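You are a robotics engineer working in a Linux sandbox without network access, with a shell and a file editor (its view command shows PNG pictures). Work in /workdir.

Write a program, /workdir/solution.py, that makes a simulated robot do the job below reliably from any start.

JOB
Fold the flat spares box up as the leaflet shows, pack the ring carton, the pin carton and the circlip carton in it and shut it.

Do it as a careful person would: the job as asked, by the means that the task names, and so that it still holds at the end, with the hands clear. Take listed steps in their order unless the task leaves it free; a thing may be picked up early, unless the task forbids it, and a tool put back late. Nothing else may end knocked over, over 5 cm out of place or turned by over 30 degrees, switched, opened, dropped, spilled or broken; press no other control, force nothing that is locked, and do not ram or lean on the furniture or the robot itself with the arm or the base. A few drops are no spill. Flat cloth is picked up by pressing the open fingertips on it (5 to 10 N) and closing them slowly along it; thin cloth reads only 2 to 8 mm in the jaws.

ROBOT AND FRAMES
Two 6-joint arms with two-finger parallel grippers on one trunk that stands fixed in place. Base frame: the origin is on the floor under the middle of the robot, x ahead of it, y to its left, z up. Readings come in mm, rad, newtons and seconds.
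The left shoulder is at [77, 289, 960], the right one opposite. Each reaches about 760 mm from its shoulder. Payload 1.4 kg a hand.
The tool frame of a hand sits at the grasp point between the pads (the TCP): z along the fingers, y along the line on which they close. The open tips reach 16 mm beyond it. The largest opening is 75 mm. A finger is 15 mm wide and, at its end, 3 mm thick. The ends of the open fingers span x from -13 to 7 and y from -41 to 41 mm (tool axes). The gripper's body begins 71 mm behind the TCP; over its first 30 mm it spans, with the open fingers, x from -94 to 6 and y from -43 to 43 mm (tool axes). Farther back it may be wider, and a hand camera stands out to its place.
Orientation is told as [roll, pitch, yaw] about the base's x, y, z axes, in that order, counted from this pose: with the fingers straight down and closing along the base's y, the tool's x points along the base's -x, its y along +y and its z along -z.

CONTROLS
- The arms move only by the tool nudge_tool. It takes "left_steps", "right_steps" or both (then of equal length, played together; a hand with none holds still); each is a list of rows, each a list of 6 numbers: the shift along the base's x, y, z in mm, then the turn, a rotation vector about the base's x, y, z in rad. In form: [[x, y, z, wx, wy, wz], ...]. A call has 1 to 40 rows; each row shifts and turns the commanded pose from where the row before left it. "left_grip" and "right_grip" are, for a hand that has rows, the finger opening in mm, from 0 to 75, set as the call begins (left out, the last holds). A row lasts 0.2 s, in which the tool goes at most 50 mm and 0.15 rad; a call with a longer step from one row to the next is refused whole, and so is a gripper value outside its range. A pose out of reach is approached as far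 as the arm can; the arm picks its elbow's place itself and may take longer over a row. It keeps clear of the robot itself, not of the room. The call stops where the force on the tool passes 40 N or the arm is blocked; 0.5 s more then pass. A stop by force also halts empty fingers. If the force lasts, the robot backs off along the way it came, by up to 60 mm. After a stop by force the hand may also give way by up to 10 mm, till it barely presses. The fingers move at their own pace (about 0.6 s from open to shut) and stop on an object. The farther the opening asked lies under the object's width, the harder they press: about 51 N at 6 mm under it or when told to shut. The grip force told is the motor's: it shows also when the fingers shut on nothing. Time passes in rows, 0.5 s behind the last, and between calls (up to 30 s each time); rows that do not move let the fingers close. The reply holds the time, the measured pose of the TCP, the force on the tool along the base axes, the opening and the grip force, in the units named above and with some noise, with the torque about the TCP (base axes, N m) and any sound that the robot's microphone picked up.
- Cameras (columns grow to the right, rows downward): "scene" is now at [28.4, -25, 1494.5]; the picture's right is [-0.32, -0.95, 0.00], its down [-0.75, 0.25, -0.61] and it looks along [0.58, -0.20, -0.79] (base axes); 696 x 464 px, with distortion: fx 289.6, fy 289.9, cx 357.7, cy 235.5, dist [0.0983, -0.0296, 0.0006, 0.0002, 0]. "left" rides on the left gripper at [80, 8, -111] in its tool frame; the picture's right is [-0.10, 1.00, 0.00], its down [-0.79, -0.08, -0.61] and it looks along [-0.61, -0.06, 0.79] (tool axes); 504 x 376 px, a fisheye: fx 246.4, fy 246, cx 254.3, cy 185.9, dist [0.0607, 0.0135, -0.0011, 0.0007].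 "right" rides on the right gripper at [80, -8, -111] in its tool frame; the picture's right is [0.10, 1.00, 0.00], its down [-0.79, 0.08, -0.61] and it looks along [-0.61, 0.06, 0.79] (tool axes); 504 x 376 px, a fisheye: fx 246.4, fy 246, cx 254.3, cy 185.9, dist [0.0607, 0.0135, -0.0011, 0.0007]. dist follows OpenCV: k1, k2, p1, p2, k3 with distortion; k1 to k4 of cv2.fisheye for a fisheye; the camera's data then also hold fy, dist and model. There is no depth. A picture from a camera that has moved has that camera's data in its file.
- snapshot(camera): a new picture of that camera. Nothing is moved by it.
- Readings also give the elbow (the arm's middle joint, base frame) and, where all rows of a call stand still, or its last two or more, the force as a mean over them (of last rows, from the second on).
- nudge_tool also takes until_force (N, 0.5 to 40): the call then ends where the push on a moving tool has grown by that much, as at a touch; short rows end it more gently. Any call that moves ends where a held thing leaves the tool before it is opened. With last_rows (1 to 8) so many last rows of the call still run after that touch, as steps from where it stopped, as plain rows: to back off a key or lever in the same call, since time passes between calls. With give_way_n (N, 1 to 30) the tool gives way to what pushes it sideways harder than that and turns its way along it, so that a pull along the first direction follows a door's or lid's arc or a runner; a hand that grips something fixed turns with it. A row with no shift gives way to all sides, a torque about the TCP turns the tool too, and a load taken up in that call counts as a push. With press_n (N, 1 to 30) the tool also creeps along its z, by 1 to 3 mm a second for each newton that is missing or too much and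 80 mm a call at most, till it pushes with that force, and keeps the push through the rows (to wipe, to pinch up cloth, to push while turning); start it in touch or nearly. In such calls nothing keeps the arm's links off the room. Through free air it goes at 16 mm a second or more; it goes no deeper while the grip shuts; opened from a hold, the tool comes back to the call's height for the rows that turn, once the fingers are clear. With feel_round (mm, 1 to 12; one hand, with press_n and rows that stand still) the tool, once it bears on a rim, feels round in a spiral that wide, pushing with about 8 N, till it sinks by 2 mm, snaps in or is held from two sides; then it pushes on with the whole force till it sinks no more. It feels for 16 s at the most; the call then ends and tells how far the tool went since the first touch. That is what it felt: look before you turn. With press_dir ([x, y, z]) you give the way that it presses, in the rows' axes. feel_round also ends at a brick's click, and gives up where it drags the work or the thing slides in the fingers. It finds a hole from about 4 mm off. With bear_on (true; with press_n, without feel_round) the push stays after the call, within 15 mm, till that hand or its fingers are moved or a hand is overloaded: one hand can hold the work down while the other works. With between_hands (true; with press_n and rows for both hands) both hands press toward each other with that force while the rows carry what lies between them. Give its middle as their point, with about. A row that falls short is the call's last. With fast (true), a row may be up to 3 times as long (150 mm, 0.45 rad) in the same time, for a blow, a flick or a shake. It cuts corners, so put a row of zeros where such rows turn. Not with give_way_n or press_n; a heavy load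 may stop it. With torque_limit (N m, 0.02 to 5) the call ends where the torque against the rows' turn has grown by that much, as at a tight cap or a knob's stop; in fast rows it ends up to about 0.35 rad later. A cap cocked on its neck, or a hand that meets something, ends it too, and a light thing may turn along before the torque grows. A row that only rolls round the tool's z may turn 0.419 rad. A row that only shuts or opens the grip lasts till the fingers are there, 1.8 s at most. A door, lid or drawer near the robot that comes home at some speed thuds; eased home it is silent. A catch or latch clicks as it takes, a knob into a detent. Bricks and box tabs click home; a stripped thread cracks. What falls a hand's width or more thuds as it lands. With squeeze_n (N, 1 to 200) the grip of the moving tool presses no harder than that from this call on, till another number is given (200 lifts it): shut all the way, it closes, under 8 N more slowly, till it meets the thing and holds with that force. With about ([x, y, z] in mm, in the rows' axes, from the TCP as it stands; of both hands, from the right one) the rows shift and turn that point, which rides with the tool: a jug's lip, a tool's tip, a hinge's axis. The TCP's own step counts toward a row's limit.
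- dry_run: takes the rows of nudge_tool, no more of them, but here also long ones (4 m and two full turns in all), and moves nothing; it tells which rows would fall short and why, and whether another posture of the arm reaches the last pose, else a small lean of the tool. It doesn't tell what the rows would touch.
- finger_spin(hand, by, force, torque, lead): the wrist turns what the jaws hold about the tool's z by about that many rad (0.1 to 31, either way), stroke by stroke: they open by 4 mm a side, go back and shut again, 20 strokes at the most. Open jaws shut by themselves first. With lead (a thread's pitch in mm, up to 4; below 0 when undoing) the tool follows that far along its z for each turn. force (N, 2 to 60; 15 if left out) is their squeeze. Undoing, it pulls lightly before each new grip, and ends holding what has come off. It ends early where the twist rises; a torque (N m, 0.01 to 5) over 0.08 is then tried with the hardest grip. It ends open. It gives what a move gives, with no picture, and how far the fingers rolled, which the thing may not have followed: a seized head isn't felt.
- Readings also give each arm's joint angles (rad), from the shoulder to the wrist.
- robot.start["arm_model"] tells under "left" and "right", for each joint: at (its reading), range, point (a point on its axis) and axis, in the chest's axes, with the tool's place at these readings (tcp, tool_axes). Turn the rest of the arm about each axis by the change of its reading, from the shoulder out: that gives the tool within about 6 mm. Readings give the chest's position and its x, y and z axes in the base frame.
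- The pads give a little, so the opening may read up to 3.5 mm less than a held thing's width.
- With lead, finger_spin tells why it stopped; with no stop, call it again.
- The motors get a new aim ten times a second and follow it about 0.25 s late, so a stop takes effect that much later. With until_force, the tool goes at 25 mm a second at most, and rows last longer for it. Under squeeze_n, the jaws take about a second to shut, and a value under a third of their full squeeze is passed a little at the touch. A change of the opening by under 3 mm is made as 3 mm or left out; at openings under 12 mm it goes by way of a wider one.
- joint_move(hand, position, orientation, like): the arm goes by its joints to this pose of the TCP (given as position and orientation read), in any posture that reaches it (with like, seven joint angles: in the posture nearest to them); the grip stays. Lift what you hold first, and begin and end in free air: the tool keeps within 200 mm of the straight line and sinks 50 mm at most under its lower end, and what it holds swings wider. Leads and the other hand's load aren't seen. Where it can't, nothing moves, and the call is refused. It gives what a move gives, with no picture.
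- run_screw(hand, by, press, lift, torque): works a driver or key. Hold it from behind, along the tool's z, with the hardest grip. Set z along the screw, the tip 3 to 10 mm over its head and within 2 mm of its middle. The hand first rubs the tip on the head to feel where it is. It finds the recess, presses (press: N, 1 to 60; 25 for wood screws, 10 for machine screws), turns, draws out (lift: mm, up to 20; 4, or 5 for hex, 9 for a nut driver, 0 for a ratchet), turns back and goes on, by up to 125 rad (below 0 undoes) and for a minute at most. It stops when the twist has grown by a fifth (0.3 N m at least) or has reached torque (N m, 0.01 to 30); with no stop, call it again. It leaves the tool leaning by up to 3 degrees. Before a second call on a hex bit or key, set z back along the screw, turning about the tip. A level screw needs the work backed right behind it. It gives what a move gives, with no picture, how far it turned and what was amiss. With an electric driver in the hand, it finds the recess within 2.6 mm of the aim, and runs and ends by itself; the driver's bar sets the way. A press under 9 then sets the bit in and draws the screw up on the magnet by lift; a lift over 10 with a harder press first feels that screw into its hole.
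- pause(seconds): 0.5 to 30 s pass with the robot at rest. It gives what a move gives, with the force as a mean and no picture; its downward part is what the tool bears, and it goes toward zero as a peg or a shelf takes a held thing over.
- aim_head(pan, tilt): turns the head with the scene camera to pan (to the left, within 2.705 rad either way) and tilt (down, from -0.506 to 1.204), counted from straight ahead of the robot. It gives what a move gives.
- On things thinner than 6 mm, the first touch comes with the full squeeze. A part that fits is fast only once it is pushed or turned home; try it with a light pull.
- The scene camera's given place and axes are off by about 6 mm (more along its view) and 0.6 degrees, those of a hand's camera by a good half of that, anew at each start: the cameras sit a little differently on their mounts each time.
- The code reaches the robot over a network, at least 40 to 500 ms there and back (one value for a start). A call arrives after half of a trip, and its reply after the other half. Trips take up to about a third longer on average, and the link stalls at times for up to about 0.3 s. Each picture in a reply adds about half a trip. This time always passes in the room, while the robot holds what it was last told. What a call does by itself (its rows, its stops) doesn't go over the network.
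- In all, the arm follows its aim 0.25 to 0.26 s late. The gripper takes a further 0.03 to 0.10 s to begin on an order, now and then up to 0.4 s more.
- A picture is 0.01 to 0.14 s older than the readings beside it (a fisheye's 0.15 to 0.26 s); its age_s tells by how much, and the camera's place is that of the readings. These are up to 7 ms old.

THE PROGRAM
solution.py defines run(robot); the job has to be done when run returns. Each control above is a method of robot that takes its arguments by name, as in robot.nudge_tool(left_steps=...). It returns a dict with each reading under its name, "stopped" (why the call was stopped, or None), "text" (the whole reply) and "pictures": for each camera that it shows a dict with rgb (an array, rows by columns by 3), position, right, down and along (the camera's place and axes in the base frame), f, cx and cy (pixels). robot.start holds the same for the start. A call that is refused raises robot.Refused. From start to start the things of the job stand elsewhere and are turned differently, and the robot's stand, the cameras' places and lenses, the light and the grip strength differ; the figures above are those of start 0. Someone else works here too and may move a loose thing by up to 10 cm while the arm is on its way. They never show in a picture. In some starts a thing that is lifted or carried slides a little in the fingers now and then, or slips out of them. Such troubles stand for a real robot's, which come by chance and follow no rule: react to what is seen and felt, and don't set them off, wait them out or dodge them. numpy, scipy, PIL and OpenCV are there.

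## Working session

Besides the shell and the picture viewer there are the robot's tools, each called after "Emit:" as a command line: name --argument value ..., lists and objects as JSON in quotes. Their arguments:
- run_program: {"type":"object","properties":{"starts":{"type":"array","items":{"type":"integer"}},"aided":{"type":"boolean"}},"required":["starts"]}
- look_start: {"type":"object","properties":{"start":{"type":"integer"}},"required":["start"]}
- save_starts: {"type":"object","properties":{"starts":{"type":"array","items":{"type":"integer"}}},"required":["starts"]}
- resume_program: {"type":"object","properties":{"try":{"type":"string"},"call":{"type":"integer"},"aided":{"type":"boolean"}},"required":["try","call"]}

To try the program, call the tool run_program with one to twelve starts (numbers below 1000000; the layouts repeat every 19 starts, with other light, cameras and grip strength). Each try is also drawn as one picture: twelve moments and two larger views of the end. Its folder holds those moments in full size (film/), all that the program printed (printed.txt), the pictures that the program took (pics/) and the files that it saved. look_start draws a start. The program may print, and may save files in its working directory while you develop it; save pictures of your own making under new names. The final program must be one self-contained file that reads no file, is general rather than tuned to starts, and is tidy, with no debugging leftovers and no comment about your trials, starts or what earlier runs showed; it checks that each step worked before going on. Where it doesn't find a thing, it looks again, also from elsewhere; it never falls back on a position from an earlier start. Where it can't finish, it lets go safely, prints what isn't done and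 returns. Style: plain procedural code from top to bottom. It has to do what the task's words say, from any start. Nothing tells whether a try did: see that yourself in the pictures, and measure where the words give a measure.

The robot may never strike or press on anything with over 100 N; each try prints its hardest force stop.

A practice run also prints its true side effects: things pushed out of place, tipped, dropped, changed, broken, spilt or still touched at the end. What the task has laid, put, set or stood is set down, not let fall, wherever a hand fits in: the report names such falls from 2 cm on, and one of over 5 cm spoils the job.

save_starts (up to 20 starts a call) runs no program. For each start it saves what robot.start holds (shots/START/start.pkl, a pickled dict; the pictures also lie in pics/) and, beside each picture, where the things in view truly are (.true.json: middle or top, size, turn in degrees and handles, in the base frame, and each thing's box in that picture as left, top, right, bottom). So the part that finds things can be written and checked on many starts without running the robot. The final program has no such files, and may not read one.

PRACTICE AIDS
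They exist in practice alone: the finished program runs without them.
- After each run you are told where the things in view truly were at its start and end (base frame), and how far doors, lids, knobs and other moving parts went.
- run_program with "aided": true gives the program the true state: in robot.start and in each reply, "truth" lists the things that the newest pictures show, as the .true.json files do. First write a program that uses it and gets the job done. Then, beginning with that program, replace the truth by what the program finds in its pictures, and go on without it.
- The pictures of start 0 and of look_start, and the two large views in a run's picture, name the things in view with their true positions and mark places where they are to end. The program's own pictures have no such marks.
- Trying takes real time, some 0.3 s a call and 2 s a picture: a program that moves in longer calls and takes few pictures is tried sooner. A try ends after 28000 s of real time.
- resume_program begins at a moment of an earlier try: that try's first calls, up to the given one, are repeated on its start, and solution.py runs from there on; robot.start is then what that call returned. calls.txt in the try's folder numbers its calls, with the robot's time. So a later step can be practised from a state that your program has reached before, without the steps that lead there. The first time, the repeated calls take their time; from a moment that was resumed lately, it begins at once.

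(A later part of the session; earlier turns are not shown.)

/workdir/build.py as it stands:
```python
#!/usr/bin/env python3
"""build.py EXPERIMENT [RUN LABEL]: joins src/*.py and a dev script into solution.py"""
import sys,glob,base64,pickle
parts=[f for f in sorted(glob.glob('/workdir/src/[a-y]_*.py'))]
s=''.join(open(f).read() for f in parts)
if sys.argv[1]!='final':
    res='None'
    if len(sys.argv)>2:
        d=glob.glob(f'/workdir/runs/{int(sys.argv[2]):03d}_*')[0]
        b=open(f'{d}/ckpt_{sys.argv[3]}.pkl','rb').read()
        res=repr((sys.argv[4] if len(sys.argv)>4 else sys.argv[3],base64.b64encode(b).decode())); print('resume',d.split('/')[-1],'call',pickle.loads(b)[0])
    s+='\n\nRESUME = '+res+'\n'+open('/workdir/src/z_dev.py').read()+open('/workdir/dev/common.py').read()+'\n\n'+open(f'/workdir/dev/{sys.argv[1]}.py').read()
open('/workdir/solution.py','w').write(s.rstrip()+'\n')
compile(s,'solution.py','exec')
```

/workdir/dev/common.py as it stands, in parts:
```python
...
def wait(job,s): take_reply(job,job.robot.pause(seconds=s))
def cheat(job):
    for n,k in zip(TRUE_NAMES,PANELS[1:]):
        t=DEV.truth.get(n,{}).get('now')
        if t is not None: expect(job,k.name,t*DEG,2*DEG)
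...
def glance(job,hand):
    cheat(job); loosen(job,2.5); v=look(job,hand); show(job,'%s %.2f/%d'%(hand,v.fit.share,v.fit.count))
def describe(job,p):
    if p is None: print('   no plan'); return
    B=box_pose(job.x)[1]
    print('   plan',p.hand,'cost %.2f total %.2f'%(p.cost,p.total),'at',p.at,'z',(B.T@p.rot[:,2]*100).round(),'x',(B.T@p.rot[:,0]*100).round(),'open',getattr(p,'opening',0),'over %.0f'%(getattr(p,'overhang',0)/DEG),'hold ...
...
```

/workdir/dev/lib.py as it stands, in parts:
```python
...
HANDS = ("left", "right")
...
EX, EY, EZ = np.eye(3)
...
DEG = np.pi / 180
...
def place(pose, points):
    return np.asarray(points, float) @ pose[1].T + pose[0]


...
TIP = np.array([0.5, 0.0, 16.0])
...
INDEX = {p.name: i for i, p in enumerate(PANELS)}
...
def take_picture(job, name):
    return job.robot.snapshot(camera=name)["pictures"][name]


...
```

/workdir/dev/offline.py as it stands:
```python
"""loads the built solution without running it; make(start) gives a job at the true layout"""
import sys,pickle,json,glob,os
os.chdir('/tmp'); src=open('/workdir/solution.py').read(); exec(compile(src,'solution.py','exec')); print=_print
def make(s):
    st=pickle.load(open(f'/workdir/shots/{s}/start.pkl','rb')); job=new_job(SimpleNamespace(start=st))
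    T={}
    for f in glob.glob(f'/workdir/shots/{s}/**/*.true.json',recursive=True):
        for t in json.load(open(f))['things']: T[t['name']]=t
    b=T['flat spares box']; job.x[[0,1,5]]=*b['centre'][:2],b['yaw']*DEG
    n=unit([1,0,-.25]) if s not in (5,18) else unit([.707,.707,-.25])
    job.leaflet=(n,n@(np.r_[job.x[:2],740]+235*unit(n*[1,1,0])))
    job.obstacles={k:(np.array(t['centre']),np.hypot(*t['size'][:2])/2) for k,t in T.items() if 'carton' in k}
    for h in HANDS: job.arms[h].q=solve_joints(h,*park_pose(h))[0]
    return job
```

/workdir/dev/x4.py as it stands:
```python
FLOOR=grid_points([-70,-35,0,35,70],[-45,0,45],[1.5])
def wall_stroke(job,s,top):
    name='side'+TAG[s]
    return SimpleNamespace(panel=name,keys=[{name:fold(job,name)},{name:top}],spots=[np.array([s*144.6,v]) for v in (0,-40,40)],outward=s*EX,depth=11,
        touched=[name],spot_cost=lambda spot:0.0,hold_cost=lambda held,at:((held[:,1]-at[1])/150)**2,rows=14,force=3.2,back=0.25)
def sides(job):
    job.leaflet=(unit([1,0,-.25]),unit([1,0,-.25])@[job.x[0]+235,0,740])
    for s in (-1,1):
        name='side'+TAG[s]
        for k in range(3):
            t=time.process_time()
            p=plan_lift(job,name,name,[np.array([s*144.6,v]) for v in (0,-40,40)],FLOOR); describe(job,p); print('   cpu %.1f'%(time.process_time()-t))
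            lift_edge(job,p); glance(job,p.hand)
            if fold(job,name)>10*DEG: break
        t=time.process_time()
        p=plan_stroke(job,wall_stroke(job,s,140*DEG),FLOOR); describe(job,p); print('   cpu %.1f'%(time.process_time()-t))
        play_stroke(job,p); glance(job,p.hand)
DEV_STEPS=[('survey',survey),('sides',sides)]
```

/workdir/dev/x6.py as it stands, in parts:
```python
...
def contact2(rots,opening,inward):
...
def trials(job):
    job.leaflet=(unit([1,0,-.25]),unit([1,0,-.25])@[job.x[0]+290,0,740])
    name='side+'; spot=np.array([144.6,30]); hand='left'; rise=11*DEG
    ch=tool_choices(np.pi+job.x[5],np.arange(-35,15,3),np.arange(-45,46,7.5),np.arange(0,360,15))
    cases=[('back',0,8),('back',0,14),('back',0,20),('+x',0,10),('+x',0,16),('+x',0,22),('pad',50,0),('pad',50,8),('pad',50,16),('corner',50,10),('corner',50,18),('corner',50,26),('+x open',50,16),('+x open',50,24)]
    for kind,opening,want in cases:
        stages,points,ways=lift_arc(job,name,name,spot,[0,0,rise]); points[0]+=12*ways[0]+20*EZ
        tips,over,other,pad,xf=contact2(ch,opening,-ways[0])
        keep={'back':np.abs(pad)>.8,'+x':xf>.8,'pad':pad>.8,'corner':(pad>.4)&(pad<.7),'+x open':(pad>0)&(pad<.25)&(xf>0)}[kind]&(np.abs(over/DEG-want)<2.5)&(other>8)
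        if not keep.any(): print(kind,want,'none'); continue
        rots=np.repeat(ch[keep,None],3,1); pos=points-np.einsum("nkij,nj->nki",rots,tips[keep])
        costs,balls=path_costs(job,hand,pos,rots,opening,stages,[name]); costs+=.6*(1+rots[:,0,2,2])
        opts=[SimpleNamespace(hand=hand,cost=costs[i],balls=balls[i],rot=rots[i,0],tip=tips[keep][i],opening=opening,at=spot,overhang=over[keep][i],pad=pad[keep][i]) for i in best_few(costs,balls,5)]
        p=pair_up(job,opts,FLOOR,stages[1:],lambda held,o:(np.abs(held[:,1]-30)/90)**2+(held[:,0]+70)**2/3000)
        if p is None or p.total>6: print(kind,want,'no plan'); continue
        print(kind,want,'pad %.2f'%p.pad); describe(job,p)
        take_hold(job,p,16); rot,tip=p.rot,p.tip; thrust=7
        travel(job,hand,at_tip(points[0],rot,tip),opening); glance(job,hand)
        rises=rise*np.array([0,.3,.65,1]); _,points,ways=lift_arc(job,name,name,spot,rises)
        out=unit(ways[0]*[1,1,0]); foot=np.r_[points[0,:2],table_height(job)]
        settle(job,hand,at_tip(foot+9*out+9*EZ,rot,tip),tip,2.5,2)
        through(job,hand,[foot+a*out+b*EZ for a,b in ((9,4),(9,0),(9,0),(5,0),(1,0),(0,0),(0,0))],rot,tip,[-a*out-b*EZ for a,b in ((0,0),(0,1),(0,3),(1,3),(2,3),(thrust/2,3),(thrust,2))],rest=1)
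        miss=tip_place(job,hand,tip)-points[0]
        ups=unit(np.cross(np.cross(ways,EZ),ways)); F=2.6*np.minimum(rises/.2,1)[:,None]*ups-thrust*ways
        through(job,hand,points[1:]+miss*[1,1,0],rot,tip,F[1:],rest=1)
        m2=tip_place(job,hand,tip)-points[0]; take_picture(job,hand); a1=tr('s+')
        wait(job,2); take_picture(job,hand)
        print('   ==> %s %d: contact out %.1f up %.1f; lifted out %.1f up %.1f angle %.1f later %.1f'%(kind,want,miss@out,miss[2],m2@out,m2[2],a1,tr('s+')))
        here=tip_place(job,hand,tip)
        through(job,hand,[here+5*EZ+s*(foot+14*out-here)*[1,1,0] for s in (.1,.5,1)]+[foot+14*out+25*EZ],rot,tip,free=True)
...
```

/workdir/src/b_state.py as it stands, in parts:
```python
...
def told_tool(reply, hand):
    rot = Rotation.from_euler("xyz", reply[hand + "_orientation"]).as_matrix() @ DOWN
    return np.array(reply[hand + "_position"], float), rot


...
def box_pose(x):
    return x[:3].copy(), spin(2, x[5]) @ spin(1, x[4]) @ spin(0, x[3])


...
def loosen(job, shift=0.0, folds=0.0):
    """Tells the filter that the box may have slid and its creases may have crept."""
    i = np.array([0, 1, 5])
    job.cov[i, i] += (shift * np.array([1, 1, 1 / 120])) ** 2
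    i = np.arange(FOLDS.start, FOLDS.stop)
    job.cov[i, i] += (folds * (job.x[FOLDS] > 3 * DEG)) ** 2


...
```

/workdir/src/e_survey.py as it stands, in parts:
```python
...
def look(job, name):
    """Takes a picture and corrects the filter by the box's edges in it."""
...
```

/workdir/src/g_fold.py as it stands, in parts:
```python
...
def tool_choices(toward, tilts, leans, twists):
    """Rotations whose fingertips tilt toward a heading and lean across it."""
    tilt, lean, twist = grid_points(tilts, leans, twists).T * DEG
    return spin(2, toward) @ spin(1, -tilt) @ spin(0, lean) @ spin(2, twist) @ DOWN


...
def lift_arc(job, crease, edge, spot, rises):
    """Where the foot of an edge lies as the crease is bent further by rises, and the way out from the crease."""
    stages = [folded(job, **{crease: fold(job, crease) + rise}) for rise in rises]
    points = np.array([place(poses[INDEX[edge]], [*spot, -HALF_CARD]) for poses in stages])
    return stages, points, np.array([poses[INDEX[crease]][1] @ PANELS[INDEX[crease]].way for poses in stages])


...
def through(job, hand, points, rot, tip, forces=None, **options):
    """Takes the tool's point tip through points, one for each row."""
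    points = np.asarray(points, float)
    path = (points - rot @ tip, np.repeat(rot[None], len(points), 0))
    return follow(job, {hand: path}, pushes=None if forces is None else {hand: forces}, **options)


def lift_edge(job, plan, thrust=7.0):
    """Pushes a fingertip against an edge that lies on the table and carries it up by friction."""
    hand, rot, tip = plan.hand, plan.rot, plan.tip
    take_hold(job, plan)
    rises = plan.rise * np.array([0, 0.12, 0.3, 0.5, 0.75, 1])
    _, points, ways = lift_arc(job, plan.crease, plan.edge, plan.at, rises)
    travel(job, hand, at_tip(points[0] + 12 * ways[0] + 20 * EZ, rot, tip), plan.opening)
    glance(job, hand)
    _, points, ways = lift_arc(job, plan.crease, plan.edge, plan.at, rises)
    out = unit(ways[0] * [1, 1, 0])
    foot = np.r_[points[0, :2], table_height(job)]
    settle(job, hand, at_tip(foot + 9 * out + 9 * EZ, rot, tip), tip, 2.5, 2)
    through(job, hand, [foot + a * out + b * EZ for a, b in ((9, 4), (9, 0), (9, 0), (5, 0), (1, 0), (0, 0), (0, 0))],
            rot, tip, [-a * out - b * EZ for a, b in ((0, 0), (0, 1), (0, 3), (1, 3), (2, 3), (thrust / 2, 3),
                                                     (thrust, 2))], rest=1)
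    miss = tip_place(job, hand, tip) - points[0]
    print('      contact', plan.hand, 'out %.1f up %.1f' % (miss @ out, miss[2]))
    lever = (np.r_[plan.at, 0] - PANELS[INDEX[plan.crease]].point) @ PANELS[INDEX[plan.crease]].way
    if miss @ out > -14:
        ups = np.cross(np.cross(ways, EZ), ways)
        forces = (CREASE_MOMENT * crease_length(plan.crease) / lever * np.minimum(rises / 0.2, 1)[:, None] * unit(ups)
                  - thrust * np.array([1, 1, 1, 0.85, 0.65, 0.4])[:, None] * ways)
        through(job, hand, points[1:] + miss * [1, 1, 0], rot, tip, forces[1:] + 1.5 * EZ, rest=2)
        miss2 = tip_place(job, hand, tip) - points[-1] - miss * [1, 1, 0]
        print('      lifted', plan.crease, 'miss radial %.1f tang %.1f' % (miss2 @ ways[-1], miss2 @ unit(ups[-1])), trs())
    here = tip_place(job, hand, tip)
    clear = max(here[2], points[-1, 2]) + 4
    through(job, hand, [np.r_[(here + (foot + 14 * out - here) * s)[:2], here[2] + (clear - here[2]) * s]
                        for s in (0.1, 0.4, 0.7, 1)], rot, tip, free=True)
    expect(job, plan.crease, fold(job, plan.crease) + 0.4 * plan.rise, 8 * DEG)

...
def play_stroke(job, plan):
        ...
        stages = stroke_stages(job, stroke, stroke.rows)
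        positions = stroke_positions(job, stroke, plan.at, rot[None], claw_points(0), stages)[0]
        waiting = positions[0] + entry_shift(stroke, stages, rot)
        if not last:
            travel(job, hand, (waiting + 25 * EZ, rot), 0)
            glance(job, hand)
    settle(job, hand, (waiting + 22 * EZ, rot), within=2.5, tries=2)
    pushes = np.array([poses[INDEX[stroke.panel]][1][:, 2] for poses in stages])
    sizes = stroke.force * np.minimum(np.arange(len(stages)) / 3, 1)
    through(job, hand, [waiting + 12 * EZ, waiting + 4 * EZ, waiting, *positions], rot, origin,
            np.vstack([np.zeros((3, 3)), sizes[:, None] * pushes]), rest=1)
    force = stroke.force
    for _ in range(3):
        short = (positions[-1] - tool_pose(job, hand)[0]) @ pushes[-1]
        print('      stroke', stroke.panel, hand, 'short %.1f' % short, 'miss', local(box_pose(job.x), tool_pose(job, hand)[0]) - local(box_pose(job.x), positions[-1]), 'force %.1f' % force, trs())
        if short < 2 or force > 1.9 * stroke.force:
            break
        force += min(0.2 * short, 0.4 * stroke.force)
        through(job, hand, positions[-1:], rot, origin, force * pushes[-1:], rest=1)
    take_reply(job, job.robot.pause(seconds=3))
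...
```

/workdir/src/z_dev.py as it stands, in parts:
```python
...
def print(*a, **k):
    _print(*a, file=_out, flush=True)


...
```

Emit:
resume_program --try "016_start4" --call 21 --aided true

```text
start 4: the program ran to its end; ended at 273 s after 139 calls; force stops 0; side effects: kit box is still touched; picture: runs/021_start4/film.png
truly, at the start (base frame, mm): flat spares box middle [372.0, 136.0, 741.0], turned 2.0 degrees; ring carton middle [448.0, -132.0, 749.0], turned 167.0 degrees; flat spares box inside top [372.0, 137.0, 743.0], turned 2.0 degrees; pin carton middle [535.0, -189.0, 750.0], turned -83.0 degrees; circlip carton middle [525.0, -75.0, 749.0], turned -74.0 degrees; flat spares box left side middle [251.0, 132.0, 741.0], turned to 0.0 degrees (shut 90.0, open 0.0); flat spares box left front ear middle [255.0, 34.0, 741.0], turned to -0.0 degrees (shut 90.0, open 0.0); flat spares box front wall middle [375.0, 40.0, 741.0], turned to -0.0 degrees (shut 90.0, open 0.0); flat spares box wall top middle [376.0, 13.0, 741.0], turned to -0.0 degrees (shut 90.0, open 0.0); flat spares box inner wall middle [377.0, -14.0, 741.0], turned to -0.0 degrees (shut 90.0, open 0.0); flat spares box left back ear middle [248.0, 227.0, 741.0], turned to 0.0 degrees (shut 90.0, open 0.0); flat spares box back wall middle [369.0, 231.0, 741.0], turned to -0.0 degrees (shut 90.0, open 0.0); flat spares box right side middle [492.0, 140.0, 741.0], turned to 0.0 degrees (shut 90.0, open 0.0); flat spares box right front ear middle [496.0, 42.0, 741.0], turned to -0.0 degrees (shut 90.0, open 0.0); flat spares box right back ear middle [489.0, 235.0, 741.0], turned to 0.0 degrees (shut 90.0, open 0.0); flat spares box left lid wing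 middle [255.0, 321.0, 741.0], turned to 0.0 degrees (shut 90.0, open 0.0)
truly, at the end (base frame, mm): flat spares box middle [357.0, 144.0, 741.0], turned 8.0 degrees; ring carton middle [448.0, -132.0, 749.0], turned 167.0 degrees; flat spares box inside top [357.0, 146.0, 743.0], turned 8.0 degrees; pin carton middle [535.0, -189.0, 750.0], turned -83.0 degrees; circlip carton middle [525.0, -75.0, 749.0], turned -74.0 degrees; flat spares box left side middle [238.0, 127.0, 742.0], turned to 0.0 degrees (shut 90.0, open 0.0); flat spares box right side middle [477.0, 161.0, 742.0], turned to 0.1 degrees (shut 90.0, open 0.0); flat spares box left front ear middle [252.0, 31.0, 742.0], turned to 0.0 degrees (shut 90.0, open 0.0); flat spares box right back ear middle [463.0, 255.0, 742.0], turned to 0.0 degrees (shut 90.0, open 0.0); flat spares box front wall middle [371.0, 49.0, 742.0], turned to 0.0 degrees (shut 90.0, open 0.0); flat spares box left back ear middle [225.0, 222.0, 742.0], turned to 0.0 degrees (shut 90.0, open 0.0); flat spares box back wall middle [344.0, 239.0, 742.0], turned to 0.0 degrees (shut 90.0, open 0.0); flat spares box right front ear middle [490.0, 65.0, 742.0], turned to -0.0 degrees (shut 90.0, open 0.0); flat spares box wall top middle [375.0, 22.0, 742.0], turned to -0.0 degrees (shut 90.0, open 0.0); flat spares box inner wall middle [378.0, -4.0, 742.0], turned to -0.0 degrees (shut 90.0, open 0.0); flat spares box right lid wing middle [440.0, 347.0, 742.0], turned to -0.0 degrees (shut 90.0, open 0.0)
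truly, parts that move: flat spares box left side turns from 90 (shut) to 0 (open) degrees: 0 at the start, 0 to 0 on the way, 0 at the end; flat spares box left front ear turns from 90 (shut) to 0 (open) degrees: -0 at the start, -0 to -0 on the way, 0 at the end; flat spares box front wall turns from 90 (shut) to 0 (open) degrees: -0 at the start, -0 to -0 on the way, 0 at the end; flat spares box wall top turns from 90 (shut) to 0 (open) degrees: -0 at the start, -0 to -0 on the way, -0 at the end; flat spares box inner wall turns from 90 (shut) to 0 (open) degrees: -0 at the start, -0 to -0 on the way, -0 at the end; flat spares box left back ear turns from 90 (shut) to 0 (open) degrees: 0 at the start, 0 to 0 on the way, 0 at the end; flat spares box back wall turns from 90 (shut) to 0 (open) degrees: -0 at the start, -0 to -0 on the way, 0 at the end; flat spares box right side turns from 90 (shut) to 0 (open) degrees: 0 at the start, 0 to 11.2 on the way, 0.1 at the end
```

```bash
cd /workdir; ./p
```

```text
/workdir/runs/021_start4
--- sides at call 21, clock 46
back 8 pad 0.97
   plan left cost 0.00 total 0.47 at [144.6  30. ] z [  -2.   -0. -100.] x [-26. -97.   0.] open 0 over 7 hold [-70.  45.] [ -7.  31. -95.]
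  25 left 1.00/70   box 382 126 744.2 y1.0 (372 136 741 y2 t0)
   ==> back 8: contact out -7.3 up 3.8; lifted out -7.9 up 10.8 angle 8.4 later 8.5
back 14 pad -0.87
   plan left cost 0.00 total 0.03 at [144.6  30. ] z [   3.    0. -100.] x [-50. -87.  -2.] open 0 over 13 hold [-70.  45.] [0. 0. 0.]
  34 left 0.99/100  box 379 129 744.0 y-0.1 (371 136 741 y2 t0) be+ 2/0
   ==> back 14: contact out -5.3 up 3.7; lifted out -6.2 up 11.2 angle 9.2 later 9.1
back 20 pad -0.87
   plan left cost 0.01 total 0.04 at [144.6  30. ] z [ 14.   0. -99.] x [-48. -88.  -7.] open 0 over 19 hold [-70.  45.] [0. 0. 0.]
  44 left 0.99/99   box 380 130 744.0 y0.7 (370 136 741 y2 t0)
   ==> back 20: contact out -8.0 up 1.7; lifted out -8.5 up 8.8 angle 8.3 later 8.3
+x 10 pad 0.51
   plan left cost 0.02 total 0.30 at [144.6  30. ] z [  9. -26. -96.] x [-86.  48. -20.] open 0 over 12 hold [-70.  45.] [0. 0. 0.]
  53 left 0.99/93   box 379 128 744.0 y1.2 (369 137 741 y2 t0)
   ==> +x 10: contact out -6.0 up 1.9; lifted out -7.6 up 9.8 angle 9.6 later 9.6
+x 16 pad 0.09
   plan left cost 0.18 total 0.21 at [144.6  30. ] z [ 10. -71. -70.] x [-99.  -0. -14.] open 0 over 15 hold [-70.  45.] [0. 0. 0.]
  63 left 1.00/103  box 378 130 744.2 y1.1 (368 137 741 y2 t0)
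   ==> +x 16: contact out -4.1 up 1.8; lifted out -4.9 up 9.0 angle 8.2 later 8.2
+x 22 pad 0.07
   plan left cost 0.05 total 0.51 at [144.6  30. ] z [ 28. -26. -92.] x [-96.  -0. -29.] open 0 over 24 hold [-70.   0.] [ 12.  16. -98.]
  77 left 1.00/106  box 377 128 744.2 y1.0 (367 137 741 y2 t0)
   ==> +x 22: contact out -5.8 up 0.6; lifted out -6.7 up 8.6 angle 9.6 later 9.7
pad 0 pad 0.98
   plan left cost 0.05 total 0.19 at [144.6  30. ] z [-17. -26. -95.] x [  5. -97.  25.] open 50 over 0 hold [-70.   0.] [0. 0. 0.]
  86 left 0.99/91   box 375 129 744.5 y1.2 (367 137 741 y3 t0)
   ==> pad 0: contact out -5.8 up 3.0; lifted out -7.4 up 8.8 angle 6.6 later 6.6
pad 8 pad 0.88
   plan left cost 0.08 total 0.19 at [144.6  30. ] z [  8. -50. -86.] x [-46.  75. -47.] open 50 over 8 hold [-70.   0.] [0. 0. 0.]
  95 left 0.98/101  box 374 128 744.6 y2.4 (366 138 741 y3 t0)
   ==> pad 8: contact out -5.4 up 2.4; lifted out -6.3 up 9.5 angle 8.3 later 8.3
pad 16 pad 0.80
   plan left cost 0.14 total 0.25 at [144.6  30. ] z [ 18. -61. -77.] x [-57.  57. -59.] open 50 over 18 hold [-70.   0.] [0. 0. 0.]
 104 left 1.00/102  box 374 129 744.9 y3.5 (365 139 741 y4 t0) s+ 1/0 fe+ 2/0
   ==> pad 16: contact out -5.8 up -0.6; lifted out -7.0 up 8.8 angle 11.2 later 11.2
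corner 10 pad 0.55
   plan left cost 0.02 total 0.56 at [144.6  30. ] z [  7. -26. -96.] x [-83.  52. -20.] open 50 over 9 hold [-70.   0.] [ -6.  31. -95.]
 117 left 1.00/79   box 373 130 744.6 y2.9 (365 139 741 y4 t0)
   ==> corner 10: contact out -4.9 up 1.9; lifted out -7.6 up 9.6 angle 9.1 later 9.3
corner 18 pad 0.59
   plan left cost 0.06 total 0.17 at [144.6  30. ] z [ 21. -39. -90.] x [-78.  48. -40.] open 50 over 19 hold [-70.   0.] [0. 0. 0.]
 126 left 1.00/82   box 371 131 744.8 y4.6 (363 141 741 y5 t0)
   ==> corner 18: contact out -6.1 up 0.3; lifted out -8.3 up 8.6 angle 10.0 later 10.0
corner 26 pad 0.42
   plan left cost 0.08 total 0.19 at [144.6  30. ] z [ 29. -40. -87.] x [-86.  29. -42.] open 50 over 24 hold [-70.   0.] [0. 0. 0.]
 135 left 1.00/89   box 369 132 744.9 y6.3 (361 142 741 y6 t0)
   ==> corner 26: contact out -5.3 up 0.1; lifted out -8.0 up 7.6 angle 8.9 later 8.9
+x open 16 pad 0.23
   plan left cost 0.19 total 0.30 at [144.6  30. ] z [ 11. -72. -69.] x [-97.   9. -24.] open 50 over 16 hold [-70.   0.] [0. 0. 0.]
 144 left 1.00/90   box 368 134 744.8 y6.4 (359 143 741 y7 t0)
   ==> +x open 16: contact out -6.0 up 1.7; lifted out -7.3 up 9.4 angle 8.0 later 8.0
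+x open 24 pad 0.02
   plan left cost 0.19 total 0.31 at [144.6  30. ] z [ 14. -72. -68.] x [-99.  -9. -11.] open 50 over 24 hold [-70.   0.] [0. 0. 0.]
 153 left 1.00/82   box 366 134 744.9 y7.5 (358 144 741 y8 t0) fe+ 1/0
   ==> +x open 24: contact out -3.9 up 0.9; lifted out -4.8 up 9.5 angle 9.4 later 9.4
--- end at call 160, clock 273
```

```bash
cd /workdir; python3 - <<'E'
s=open('src/g_fold.py').read()
s=s.replace("rises = plan.rise * np.array([0, 0.12, 0.3, 0.5, 0.75, 1])","rises = plan.rise * np.array([0, 0.07, 0.16, 0.26, 0.38, 0.52, 0.67, 0.83, 1])")
s=s.replace("""                  - thrust * np.array([1, 1, 1, 0.85, 0.65, 0.4])[:, None] * ways)
        through(job, hand, points[1:] + miss * [1, 1, 0], rot, tip, forces[1:] + 1.5 * EZ, rest=2)""","""                  - thrust * ways)
        through(job, hand, points[1:] + miss * [1, 1, 0], rot, tip, forces[1:], rest=2)""")
s=s.replace("""    sizes = stroke.force * np.minimum(np.arange(len(stages)) / 3, 1)
    through(job, hand, [waiting + 12 * EZ, waiting + 4 * EZ, waiting, *positions], rot, origin,
            np.vstack([np.zeros((3, 3)), sizes[:, None] * pushes]), rest=1)
""","""    inward = -np.array([poses[INDEX[stroke.panel]][1] @ stroke.outward for poses in stages])
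    slope = np.maximum((inward @ rot[:, 2]) - 0.15, 0.01)
    thrusts = np.clip(stroke.force * -(pushes @ rot[:, 2]) / slope + 1.0, 0, stroke.thrust)
    forces = (stroke.force * pushes + thrusts[:, None] * inward) * np.minimum(np.arange(1, len(stages) + 1) / 3, 1)[:, None]
    through(job, hand, [waiting + 12 * EZ, waiting + 4 * EZ, waiting, *positions], rot, origin,
            np.vstack([np.zeros((3, 3)), forces]), rest=1)
""")
open('src/g_fold.py','w').write(s)
s=open('dev/x4.py').read()
s=s.replace("force=3.2,","force=3.0,thrust=7,").replace("job.x[0]+235","job.x[0]+290").replace("rows=14","rows=18")
open('dev/x4.py','w').write(s)
E
./build.py x4 16 sides
```

```text
resume 016_start4 call 21
```

Emit:
resume_program --try "016_start4" --call 21 --aided true

```text
start 4: the program ran to its end; ended at 181 s after 63 calls; force stops 0; side effects: kit box is still touched; picture: runs/022_start4/film.png
truly, at the start (base frame, mm): flat spares box middle [372.0, 136.0, 741.0], turned 2.0 degrees; ring carton middle [448.0, -132.0, 749.0], turned 167.0 degrees; flat spares box inside top [372.0, 137.0, 743.0], turned 2.0 degrees; pin carton middle [535.0, -189.0, 750.0], turned -83.0 degrees; circlip carton middle [525.0, -75.0, 749.0], turned -74.0 degrees; flat spares box left side middle [251.0, 132.0, 741.0], turned to 0.0 degrees (shut 90.0, open 0.0); flat spares box left front ear middle [255.0, 34.0, 741.0], turned to -0.0 degrees (shut 90.0, open 0.0); flat spares box front wall middle [375.0, 40.0, 741.0], turned to -0.0 degrees (shut 90.0, open 0.0); flat spares box wall top middle [376.0, 13.0, 741.0], turned to -0.0 degrees (shut 90.0, open 0.0); flat spares box inner wall middle [377.0, -14.0, 741.0], turned to -0.0 degrees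 (shut 90.0, open 0.0); flat spares box left back ear middle [248.0, 227.0, 741.0], turned to 0.0 degrees (shut 90.0, open 0.0); flat spares box back wall middle [369.0, 231.0, 741.0], turned to -0.0 degrees (shut 90.0, open 0.0); flat spares box right side middle [492.0, 140.0, 741.0], turned to 0.0 degrees (shut 90.0, open 0.0); flat spares box right front ear middle [496.0, 42.0, 741.0], turned to -0.0 degrees (shut 90.0, open 0.0); flat spares box right back ear middle [489.0, 235.0, 741.0], turned to 0.0 degrees (shut 90.0, open 0.0); flat spares box left lid wing middle [255.0, 321.0, 741.0], turned to 0.0 degrees (shut 90.0, open 0.0)
truly, at the end (base frame, mm): flat spares box middle [359.0, 139.0, 741.0], turned 5.0 degrees; ring carton middle [448.0, -132.0, 749.0], turned 167.0 degrees; flat spares box inside top [359.0, 141.0, 743.0], turned 5.0 degrees; pin carton middle [535.0, -189.0, 750.0], turned -83.0 degrees; circlip carton middle [525.0, -75.0, 749.0], turned -74.0 degrees; flat spares box left side middle [258.0, 129.0, 765.0], turned to 76.0 degrees (shut 90.0, open 0.0); flat spares box right side middle [480.0, 151.0, 742.0], turned to 0.0 degrees (shut 90.0, open 0.0); flat spares box right back ear middle [470.0, 245.0, 742.0], turned to 0.1 degrees (shut 90.0, open 0.0); flat spares box front wall middle [369.0, 44.0, 742.0], turned to 0.0 degrees (shut 90.0, open 0.0); flat spares box left front ear middle [267.0, 32.0, 765.0], turned to -0.6 degrees (shut 90.0, open 0.0); flat spares box wall top middle [371.0, 17.0, 742.0], turned to 0.0 degrees (shut 90.0, open 0.0); flat spares box back wall middle [350.0, 235.0, 742.0], turned to 0.0 degrees (shut 90.0, open 0.0); flat spares box left back ear middle [248.0, 224.0, 765.0], turned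 to -0.5 degrees (shut 90.0, open 0.0); flat spares box inner wall middle [374.0, -10.0, 742.0], turned to -0.0 degrees (shut 90.0, open 0.0); flat spares box right front ear middle [489.0, 54.0, 742.0], turned to 0.0 degrees (shut 90.0, open 0.0); flat spares box right lid wing middle [451.0, 338.0, 742.0], turned to 0.1 degrees (shut 90.0, open 0.0)
truly, parts that move: flat spares box left side turns from 90 (shut) to 0 (open) degrees: 0 at the start, 0 to 134.4 on the way, 76 at the end; flat spares box left front ear turns from 90 (shut) to 0 (open) degrees: -0 at the start, -0.6 to -0 on the way, -0.6 at the end; flat spares box front wall turns from 90 (shut) to 0 (open) degrees: -0 at the start, -0 to -0 on the way, 0 at the end; flat spares box wall top turns from 90 (shut) to 0 (open) degrees: -0 at the start, -0 to -0 on the way, 0 at the end; flat spares box inner wall turns from 90 (shut) to 0 (open) degrees: -0 at the start, -0 to -0 on the way, -0 at the end; flat spares box left back ear turns from 90 (shut) to 0 (open) degrees: 0 at the start, -0.6 to 0 on the way, -0.5 at the end; flat spares box back wall turns from 90 (shut) to 0 (open) degrees: -0 at the start, -0 to -0 on the way, 0 at the end; flat spares box right side turns from 90 (shut) to 0 (open) degrees: 0 at the start, 0 to 0.1 on the way, 0 at the end
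```

```bash
cd /workdir; ./p
```

```text
/workdir/runs/022_start4
--- sides at call 21, clock 46
   plan left cost 1.07 total 1.68 at [-144.6  -40. ] z [-23. -26. -94.] x [ -6.  97. -25.] open 0 over 21 hold [ 70. -45.] [ -5.  67. -74.]
   cpu 1.7
  25 left 0.98/58   box 377 126 743.7 y0.8 (372 136 741 y2 t0)
      contact left out -4.8 up -2.3
      lifted side- miss radial -32.3 tang 35.2 
  30 left 0.99/83   box 379 128 743.8 y2.3 (379 134 741 y3 t0)
   plan left cost 1.06 total 1.18 at [-144.6  -40. ] z [-23. -26. -94.] x [ -6.  97. -25.] open 0 over 21 hold [ 70. -45.] [0. 0. 0.]
   cpu 1.6
  32 left 0.98/60   box 386 127 743.5 y2.2 (379 134 741 y3 t0)
      contact left out -2.3 up -1.9
      lifted side- miss radial -3.5 tang -2.6 s- 42
  37 left 0.97/76   box 384 127 743.5 y2.0 (380 135 741 y2 t0) s- 16/16
   plan left cost 0.29 total 0.38 at [-144.6  -40. ] z [-21. -47. -86.] x [-11.  88. -46.] open 0 over 0 hold [ 70. -45.] [0. 0. 0.]
   cpu 3.7
  39 left 0.94/80   box 385 126 743.5 y2.0 (380 135 741 y2 t0) s- 17/16
      stroke side- left short 7.5 miss [-9.   1.   2.3] force 3.0 s- 122
      stroke side- left short 1.0 miss [-3.6  1.2 -1.7] force 4.2 s- 134
      held s- 134
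  46 left 0.97/73   box 383 126 743.2 y2.5 (380 134 741 y3 t0) s- 74/76 fe- -1/-1
   plan left cost 0.06 total 0.48 at [144.6  40. ] z [-12. -26. -96.] x [  3. -97.  26.] open 0 over 2 hold [-70.  45.] [ -6.  31. -95.]
   cpu 1.0
  52 left 0.98/63   box 389 125 743.3 y1.7 (379 134 741 y3 t0) s- 76/76
      contact left out -6.7 up 1.3
      lifted side+ miss radial -49.9 tang 27.6 s- 76
  58 left 0.83/72   box 380 126 742.0 y1.7 (373 135 741 y3 t0) s- 76/76 s+ 2/-0 bk 2/0 flp -2 w- 3/0
   plan left cost 0.06 total 0.15 at [144.6  40. ] z [-12. -26. -96.] x [  3. -97.  26.] open 0 over 0 hold [-70.  45.] [0. 0. 0.]
   cpu 0.9
  60 left 0.97/68   box 385 128 742.0 y1.8 (373 135 741 y3 t0) s- 76/76 flp -2 w- -2/0
      contact left out -6.8 up 3.4
      lifted side+ miss radial -50.9 tang 28.0 s- 76
  65 left 0.90/75   box 378 129 741.5 y2.4 (366 137 741 y4 t0) s- 76/76 s+ 2/0 bk 2/0 flp -2 w- 2/0
   plan left cost 0.04 total 0.33 at [144.6  40. ] z [-12. -26. -96.] x [  3. -97.  26.] open 0 over 1 hold [-70.  45.] [0. 0. 0.]
   cpu 1.1
  67 left 0.97/68   box 378 130 741.7 y2.7 (366 137 741 y4 t0) s- 76/76 bk -1/0 flp -2 w- -2/0
      contact left out -6.9 up 3.8
      lifted side+ miss radial -51.2 tang 31.1 s- 76
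  73 left 0.93/76   box 375 131 741.5 y3.8 (360 139 741 y5 t0) s- 76/76 bk 1/0 flp -2 w- 1/0
   plan left cost 0.25 total 0.77 at [144.6  40. ] z [ 21. -47. -86.] x [-78.  44. -44.] open 0 over 0 hold [-35.   0.] [ 25.  30. -92.]
   cpu 4.6
  78 left 0.98/107  box 370 132 741.7 y4.3 (360 139 741 y5 t0) s- 76/76 flp -2
      stroke side+ left short -21.6 miss [-22.6   2.9  -9.2] force 3.0 s- 76
      held s- 76
  84 left 0.97/98   box 374 134 741.6 y4.6 (359 139 741 y5 t0) s- 76/76 s+ 4/0 fe+ 3/0 fr 2/0 flp -2
--- end at call 84, clock 180
```

```bash
cd /workdir; cat > dev/calls.py <<'E'
"""calls.py RUN FROM TO: readings per call, tips in the true box frame"""
exec(open('/workdir/dev/offline.py').read())
d=glob.glob(f'/workdir/runs/{int(sys.argv[1]):03d}_*')[0]
log,views=pickle.load(open(d+'/log.pkl','rb'))
for c,n,kw,r in log:
    if not int(sys.argv[2])<=c<=int(sys.argv[3]): continue
    if n=='snapshot':
        b=[t for t in r.get('truth',[]) if t['name']=='flat spares box']
        print(c,'snap',kw['camera'],b and (b[0]['centre'],b[0]['yaw'])); continue
    s='%d %s t%.1f'%(c,n[:5],r['clock'])
    b=[t for t in r.get('truth',[]) if t['name']=='flat spares box']
    for h in HANDS:
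        s+=' | %s%d %s F%s'%(h[0],len(kw.get(h+'_steps',[])),place(told_tool(r,h),TIP).round(1),np.round(r[h+'_wrist_force']).astype(int))
    print(s,b and (b[0]['centre'],b[0]['yaw']))
E
python3 dev/calls.py 22 49 66; python3 dev/calls.py 21 85 92
```

```text
49 nudge t112.2 | l0 [279.8 450.3 967.1] F[ 0 -1  3] | r17 [298.3 178.4 769.2] F[ 8  8 -4] ([379.0, 134.0, 742.0], 3.0)
50 nudge t114.1 | l0 [279.7 450.4 966.9] F[ 0 -1  2] | r6 [295.7 174.4 743.9] F[-2 -4 19] ([379.0, 134.0, 741.0], 3.0)
51 nudge t119.2 | l22 [530.2 172.3 751.6] F[-12   2   2] | r0 [295.6 174.4 743.8] F[-2 -6 18] ([379.0, 134.0, 741.0], 3.0)
52 snap left ([379.0, 134.0, 741.0], 3.0)
53 nudge t120.2 | l1 [533.2 168.9 744.3] F[-12   2   2] | r0 [295.6 174.4 743.8] F[-3 -5 18] ([379.0, 134.0, 741.0], 3.0)
54 nudge t120.9 | l1 [536.2 170.7 744.5] F[-13   1   3] | r0 [295.6 174.5 743.8] F[-2 -6 19] ([379.0, 134.0, 741.0], 3.0)
55 nudge t123.1 | l8 [520.8 168.5 737.8] F[14  1  0] | r0 [295.5 174.5 744. ] F[-3 -6 19] ([379.0, 134.0, 741.0], 3.0)
56 nudge t125.7 | l10 [452.5 170.2 756.6] F[10  0 -2] | r0 [290.5 175.3 743.9] F[-2 -3 18] ([373.0, 135.0, 741.0], 3.0)
57 nudge t127.3 | l5 [548.8 171.1 774.8] F[-9  0  1] | r0 [290.5 175.3 743.9] F[-1 -4 18] ([373.0, 135.0, 741.0], 3.0)
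58 snap left ([373.0, 135.0, 741.0], 3.0)
59 nudge t129.6 | l3 [526.8 171.8 755.7] F[13 -1 -3] | r0 [290.5 175.4 743.9] F[-2 -3 18] ([373.0, 135.0, 741.0], 3.0)
60 snap left ([373.0, 135.0, 741.0], 3.0)
61 nudge t130.6 | l1 [528.  171.6 745. ] F[-1  0  3] | r0 [290.5 175.4 743.9] F[-1 -4 18] ([373.0, 135.0, 741.0], 3.0)
62 nudge t132.7 | l8 [514.2 169.4 738.1] F[15  1  1] | r0 [290.4 175.4 743.9] F[-1 -4 18] ([373.0, 136.0, 741.0], 3.0)
63 nudge t135.3 | l10 [446.2 171.  755.4] F[ 9 -1 -3] | r0 [285.5 175.5 744.2] F[-1 -3 18] ([366.0, 137.0, 741.0], 4.0)
64 nudge t136.9 | l5 [539.6 172.5 771.7] F[-7  0  1] | r0 [285.5 175.5 744.2] F[-2 -2 18] ([366.0, 137.0, 741.0], 4.0)
65 snap left ([366.0, 137.0, 741.0], 4.0)
66 nudge t139.4 | l3 [522.4 175.6 754.3] F[13 -2 -2] | r0 [285.5 175.6 744.2] F[-1 -3 18] ([366.0, 137.0, 741.0], 4.0)
85 nudge t162.9 | l22 [501.2 164.3 758.3] F[-11   2   2] | r0 [295.4 137.5 744.4] F[-1  0 21] ([367.0, 137.0, 741.0], 3.0)
86 snap left ([367.0, 137.0, 741.0], 3.0)
87 nudge t163.9 | l1 [495.  164.7 749. ] F[ 8  0 -3] | r0 [295.4 137.5 744.4] F[ 0  0 20] ([367.0, 137.0, 741.0], 3.0)
88 nudge t166.1 | l8 [481.4 163.8 743.4] F[8 2 0] | r0 [295.5 137.4 744.4] F[ 0  0 20] ([367.0, 137.0, 741.0], 3.0)
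89 nudge t167.6 | l4 [479.1 165.5 748.3] F[10  1 -4] | r0 [295.2 137.3 744.4] F[-1  0 21] ([366.0, 138.0, 741.0], 3.0)
90 snap left ([366.0, 138.0, 741.0], 3.0)
91 pause t170.3 | l0 [478.6 166.  748.4] F[ 9  1 -3] | r0 [295.1 137.3 744.4] F[ 0  1 20] ([366.0, 138.0, 741.0], 3.0)
92 snap left ([366.0, 138.0, 741.0], 3.0)
```

```bash
cd /workdir; python3 - <<'E'
s=open('dev/x6.py').read()
a=s.index("    ch=tool_choices"); b=s.index("        rots=np.repeat")
s=s[:a]+"""    cases=[(t,l,w) for t,l in ((-7,-15),(7,-15),(-7,-30),(0,0)) for w in range(0,360,30)]
    for want3 in cases:
        kind,want,opening=str(want3),0,0
        ch=tool_choices(np.pi+job.x[5],*[[w] for w in want3])
        stages,points,ways=lift_arc(job,name,name,spot,[0,0,rise]); points[0]+=12*ways[0]+20*EZ
        tips,over,other,pad,xf=contact2(ch,opening,-ways[0]); keep=np.array([True])
"""+s[b:]
s=s.replace("if p is None or p.total>6: print(kind,want,'no plan'); continue","if p is None or p.total>6: continue")
s=s.replace("        print(kind,want,'pad %.2f'%p.pad); describe(job,p)\n","        B=box_pose(job.x)[1]; kind+=' z%s x%s over %.0f'%((B.T@p.rot[:,2]*100).round(),(B.T@p.rot[:,0]*100).round(),p.overhang/DEG)\n")
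s=s.replace("glance(job,hand)","cheat(job); loosen(job,2.5); look(job,hand)")
s=s.replace("        wait(job,2); take_picture(job,hand)\n","")
open('dev/x6.py','w').write(s)
E
./build.py x6 16 sides
```

```text
resume 016_start4 call 21
```

Emit:
resume_program --try "016_start4" --call 21 --aided true

```text
start 4: the program ran to its end; ended at 278 s after 131 calls; force stops 0; side effects: kit box is still touched; picture: runs/023_start4/film.png
truly, at the start (base frame, mm): flat spares box middle [372.0, 136.0, 741.0], turned 2.0 degrees; ring carton middle [448.0, -132.0, 749.0], turned 167.0 degrees; flat spares box inside top [372.0, 137.0, 743.0], turned 2.0 degrees; pin carton middle [535.0, -189.0, 750.0], turned -83.0 degrees; circlip carton middle [525.0, -75.0, 749.0], turned -74.0 degrees; flat spares box left side middle [251.0, 132.0, 741.0], turned to 0.0 degrees (shut 90.0, open 0.0); flat spares box left front ear middle [255.0, 34.0, 741.0], turned to -0.0 degrees (shut 90.0, open 0.0); flat spares box front wall middle [375.0, 40.0, 741.0], turned to -0.0 degrees (shut 90.0, open 0.0); flat spares box wall top middle [376.0, 13.0, 741.0], turned to -0.0 degrees (shut 90.0, open 0.0); flat spares box inner wall middle [377.0, -14.0, 741.0], turned to -0.0 degrees (shut 90.0, open 0.0); flat spares box left back ear middle [248.0, 227.0, 741.0], turned to 0.0 degrees (shut 90.0, open 0.0); flat spares box back wall middle [369.0, 231.0, 741.0], turned to -0.0 degrees (shut 90.0, open 0.0); flat spares box right side middle [492.0, 140.0, 741.0], turned to 0.0 degrees (shut 90.0, open 0.0); flat spares box right front ear middle [496.0, 42.0, 741.0], turned to -0.0 degrees (shut 90.0, open 0.0); flat spares box right back ear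 middle [489.0, 235.0, 741.0], turned to 0.0 degrees (shut 90.0, open 0.0); flat spares box left lid wing middle [255.0, 321.0, 741.0], turned to 0.0 degrees (shut 90.0, open 0.0)
truly, at the end (base frame, mm): flat spares box middle [352.0, 153.0, 741.0], turned 13.0 degrees; ring carton middle [448.0, -132.0, 749.0], turned 167.0 degrees; flat spares box inside top [352.0, 154.0, 743.0], turned 13.0 degrees; pin carton middle [535.0, -189.0, 750.0], turned -83.0 degrees; circlip carton middle [525.0, -75.0, 749.0], turned -74.0 degrees; flat spares box left side middle [234.0, 126.0, 742.0], turned to 0.1 degrees (shut 90.0, open 0.0); flat spares box right side middle [470.0, 179.0, 742.0], turned to 0.6 degrees (shut 90.0, open 0.0); flat spares box left front ear middle [256.0, 31.0, 742.0], turned to 0.0 degrees (shut 90.0, open 0.0); flat spares box front wall middle [373.0, 59.0, 742.0], turned to 0.1 degrees (shut 90.0, open 0.0); flat spares box right back ear middle [449.0, 272.0, 742.0], turned to 1.2 degrees (shut 90.0, open 0.0); flat spares box left back ear middle [214.0, 219.0, 742.0], turned to 0.0 degrees (shut 90.0, open 0.0); flat spares box wall top middle [379.0, 32.0, 742.0], turned to -0.0 degrees (shut 90.0, open 0.0); flat spares box right front ear middle [491.0, 84.0, 742.0], turned to 1.1 degrees (shut 90.0, open 0.0); flat spares box back wall middle [331.0, 246.0, 741.0], turned to -0.0 degrees (shut 90.0, open 0.0); flat spares box inner wall middle [385.0, 6.0, 742.0], turned to -0.0 degrees (shut 90.0, open 0.0); leaflet middle [722.0, 171.0, 873.0], turned -91.0 degrees
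truly, parts that move: flat spares box left side turns from 90 (shut) to 0 (open) degrees: 0 at the start, 0 to 0.1 on the way, 0.1 at the end; flat spares box left front ear turns from 90 (shut) to 0 (open) degrees: -0 at the start, -0 to -0 on the way, 0 at the end; flat spares box front wall turns from 90 (shut) to 0 (open) degrees: -0 at the start, -0 to 0.1 on the way, 0.1 at the end; flat spares box wall top turns from 90 (shut) to 0 (open) degrees: -0 at the start, -0 to -0 on the way, -0 at the end; flat spares box inner wall turns from 90 (shut) to 0 (open) degrees: -0 at the start, -0 to -0 on the way, -0 at the end; flat spares box left back ear turns from 90 (shut) to 0 (open) degrees: 0 at the start, 0 to 0 on the way, 0 at the end; flat spares box back wall turns from 90 (shut) to 0 (open) degrees: -0 at the start, -0 to -0 on the way, -0 at the end; flat spares box right side turns from 90 (shut) to 0 (open) degrees: 0 at the start, 0 to 9.6 on the way, 0.6 at the end
```

```bash
cd /workdir; ./p
```

```text
/workdir/runs/023_start4
--- sides at call 21, clock 46
   ==> (-7, -15, 60) z[ 12.  26. -96.] x[47. 84. 28.] over 40 0: contact out -5.3 up 2.1; lifted out -7.1 up 9.0 angle 7.4 later 7.4
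   ==> (-7, -15, 90) z[ 12.  26. -96.] x[-3. 97. 26.] over 19 0: contact out -5.1 up 3.0; lifted out -6.8 up 8.8 angle 6.7 later 6.7
   ==> (-7, -15, 210) z[ 12.  26. -96.] x[-84. -48. -23.] over 14 0: contact out -8.3 up 1.5; lifted out -9.4 up 6.4 angle 6.3 later 6.3
   ==> (-7, -15, 240) z[ 12.  26. -96.] x[-47. -84. -28.] over 17 0: contact out -4.3 up 3.5; lifted out -7.8 up 8.9 angle 6.7 later 6.7
   ==> (-7, -15, 270) z[ 12.  26. -96.] x[  3. -97. -26.] over 16 0: contact out -4.2 up 1.5; lifted out -7.4 up 7.2 angle 7.4 later 7.4
   ==> (-7, -30, 30) z[ 11.  50. -86.] x[83. 43. 35.] over 54 0: contact out -2.8 up 0.8; lifted out -6.4 up 6.9 angle 5.8 later 5.8
   ==> (-7, -30, 60) z[ 11.  50. -86.] x[44. 75. 49.] over 50 0: contact out 0.7 up 0.4; lifted out -1.4 up 4.3 angle 3.3 later 3.3
   [90] left hand out of reach, approached as far as the arm can: row 1 (row 1: the arm would meet the other arm; short by 12.0 mm and 0.017 rad)
   ==> (-7, -30, 240) z[ 11.  50. -86.] x[-44. -75. -49.] over 15 0: contact out -6.0 up 0.9; lifted out -6.0 up 0.8 angle 1.2 later 1.2
   [92] left hand out of reach, approached as far as the arm can: row 5 (row 5: joint 4 at its end (1 is at the shoulder); short by 12.0 mm and 0.0 rad)
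   ==> (0, 0, 60) z[  -0.   -0. -100.] x[50. 87. -0.] over 28 0: contact out -5.8 up -0.4; lifted out -10.5 up 7.4 angle 9.6 later 9.6
   ==> (0, 0, 90) z[  -0.   -0. -100.] x[  0. 100.  -0.] over 5 0: contact out -5.3 up 2.4; lifted out -6.5 up 10.4 angle 9.3 later 9.3
   ==> (0, 0, 120) z[  -0.   -0. -100.] x[-50.  87.  -0.] over 10 0: contact out -3.3 up 3.6; lifted out -7.3 up 6.7 angle 3.6 later 3.6
   ==> (0, 0, 180) z[   0.   -0. -100.] x[-100.   -0.   -0.] over 6 0: contact out -6.3 up 2.7; lifted out -9.8 up 6.9 angle 4.0 later 4.0
   ==> (0, 0, 210) z[   0.   -0. -100.] x[-87. -50.   0.] over 8 0: contact out -27.2 up -1.7; lifted out -34.2 up 3.5 angle 6.3 later 6.3
   ==> (0, 0, 240) z[  -0.   -0. -100.] x[-50. -87.   0.] over 6 0: contact out -20.3 up 0.5; lifted out -34.3 up 6.1 angle 6.7 later 6.7
   ==> (0, 0, 270) z[  -0.   -0. -100.] x[  -0. -100.    0.] over 8 0: contact out -14.0 up -0.2; lifted out -33.8 up 6.3 angle 7.7 later 7.7
--- end at call 152, clock 278
```

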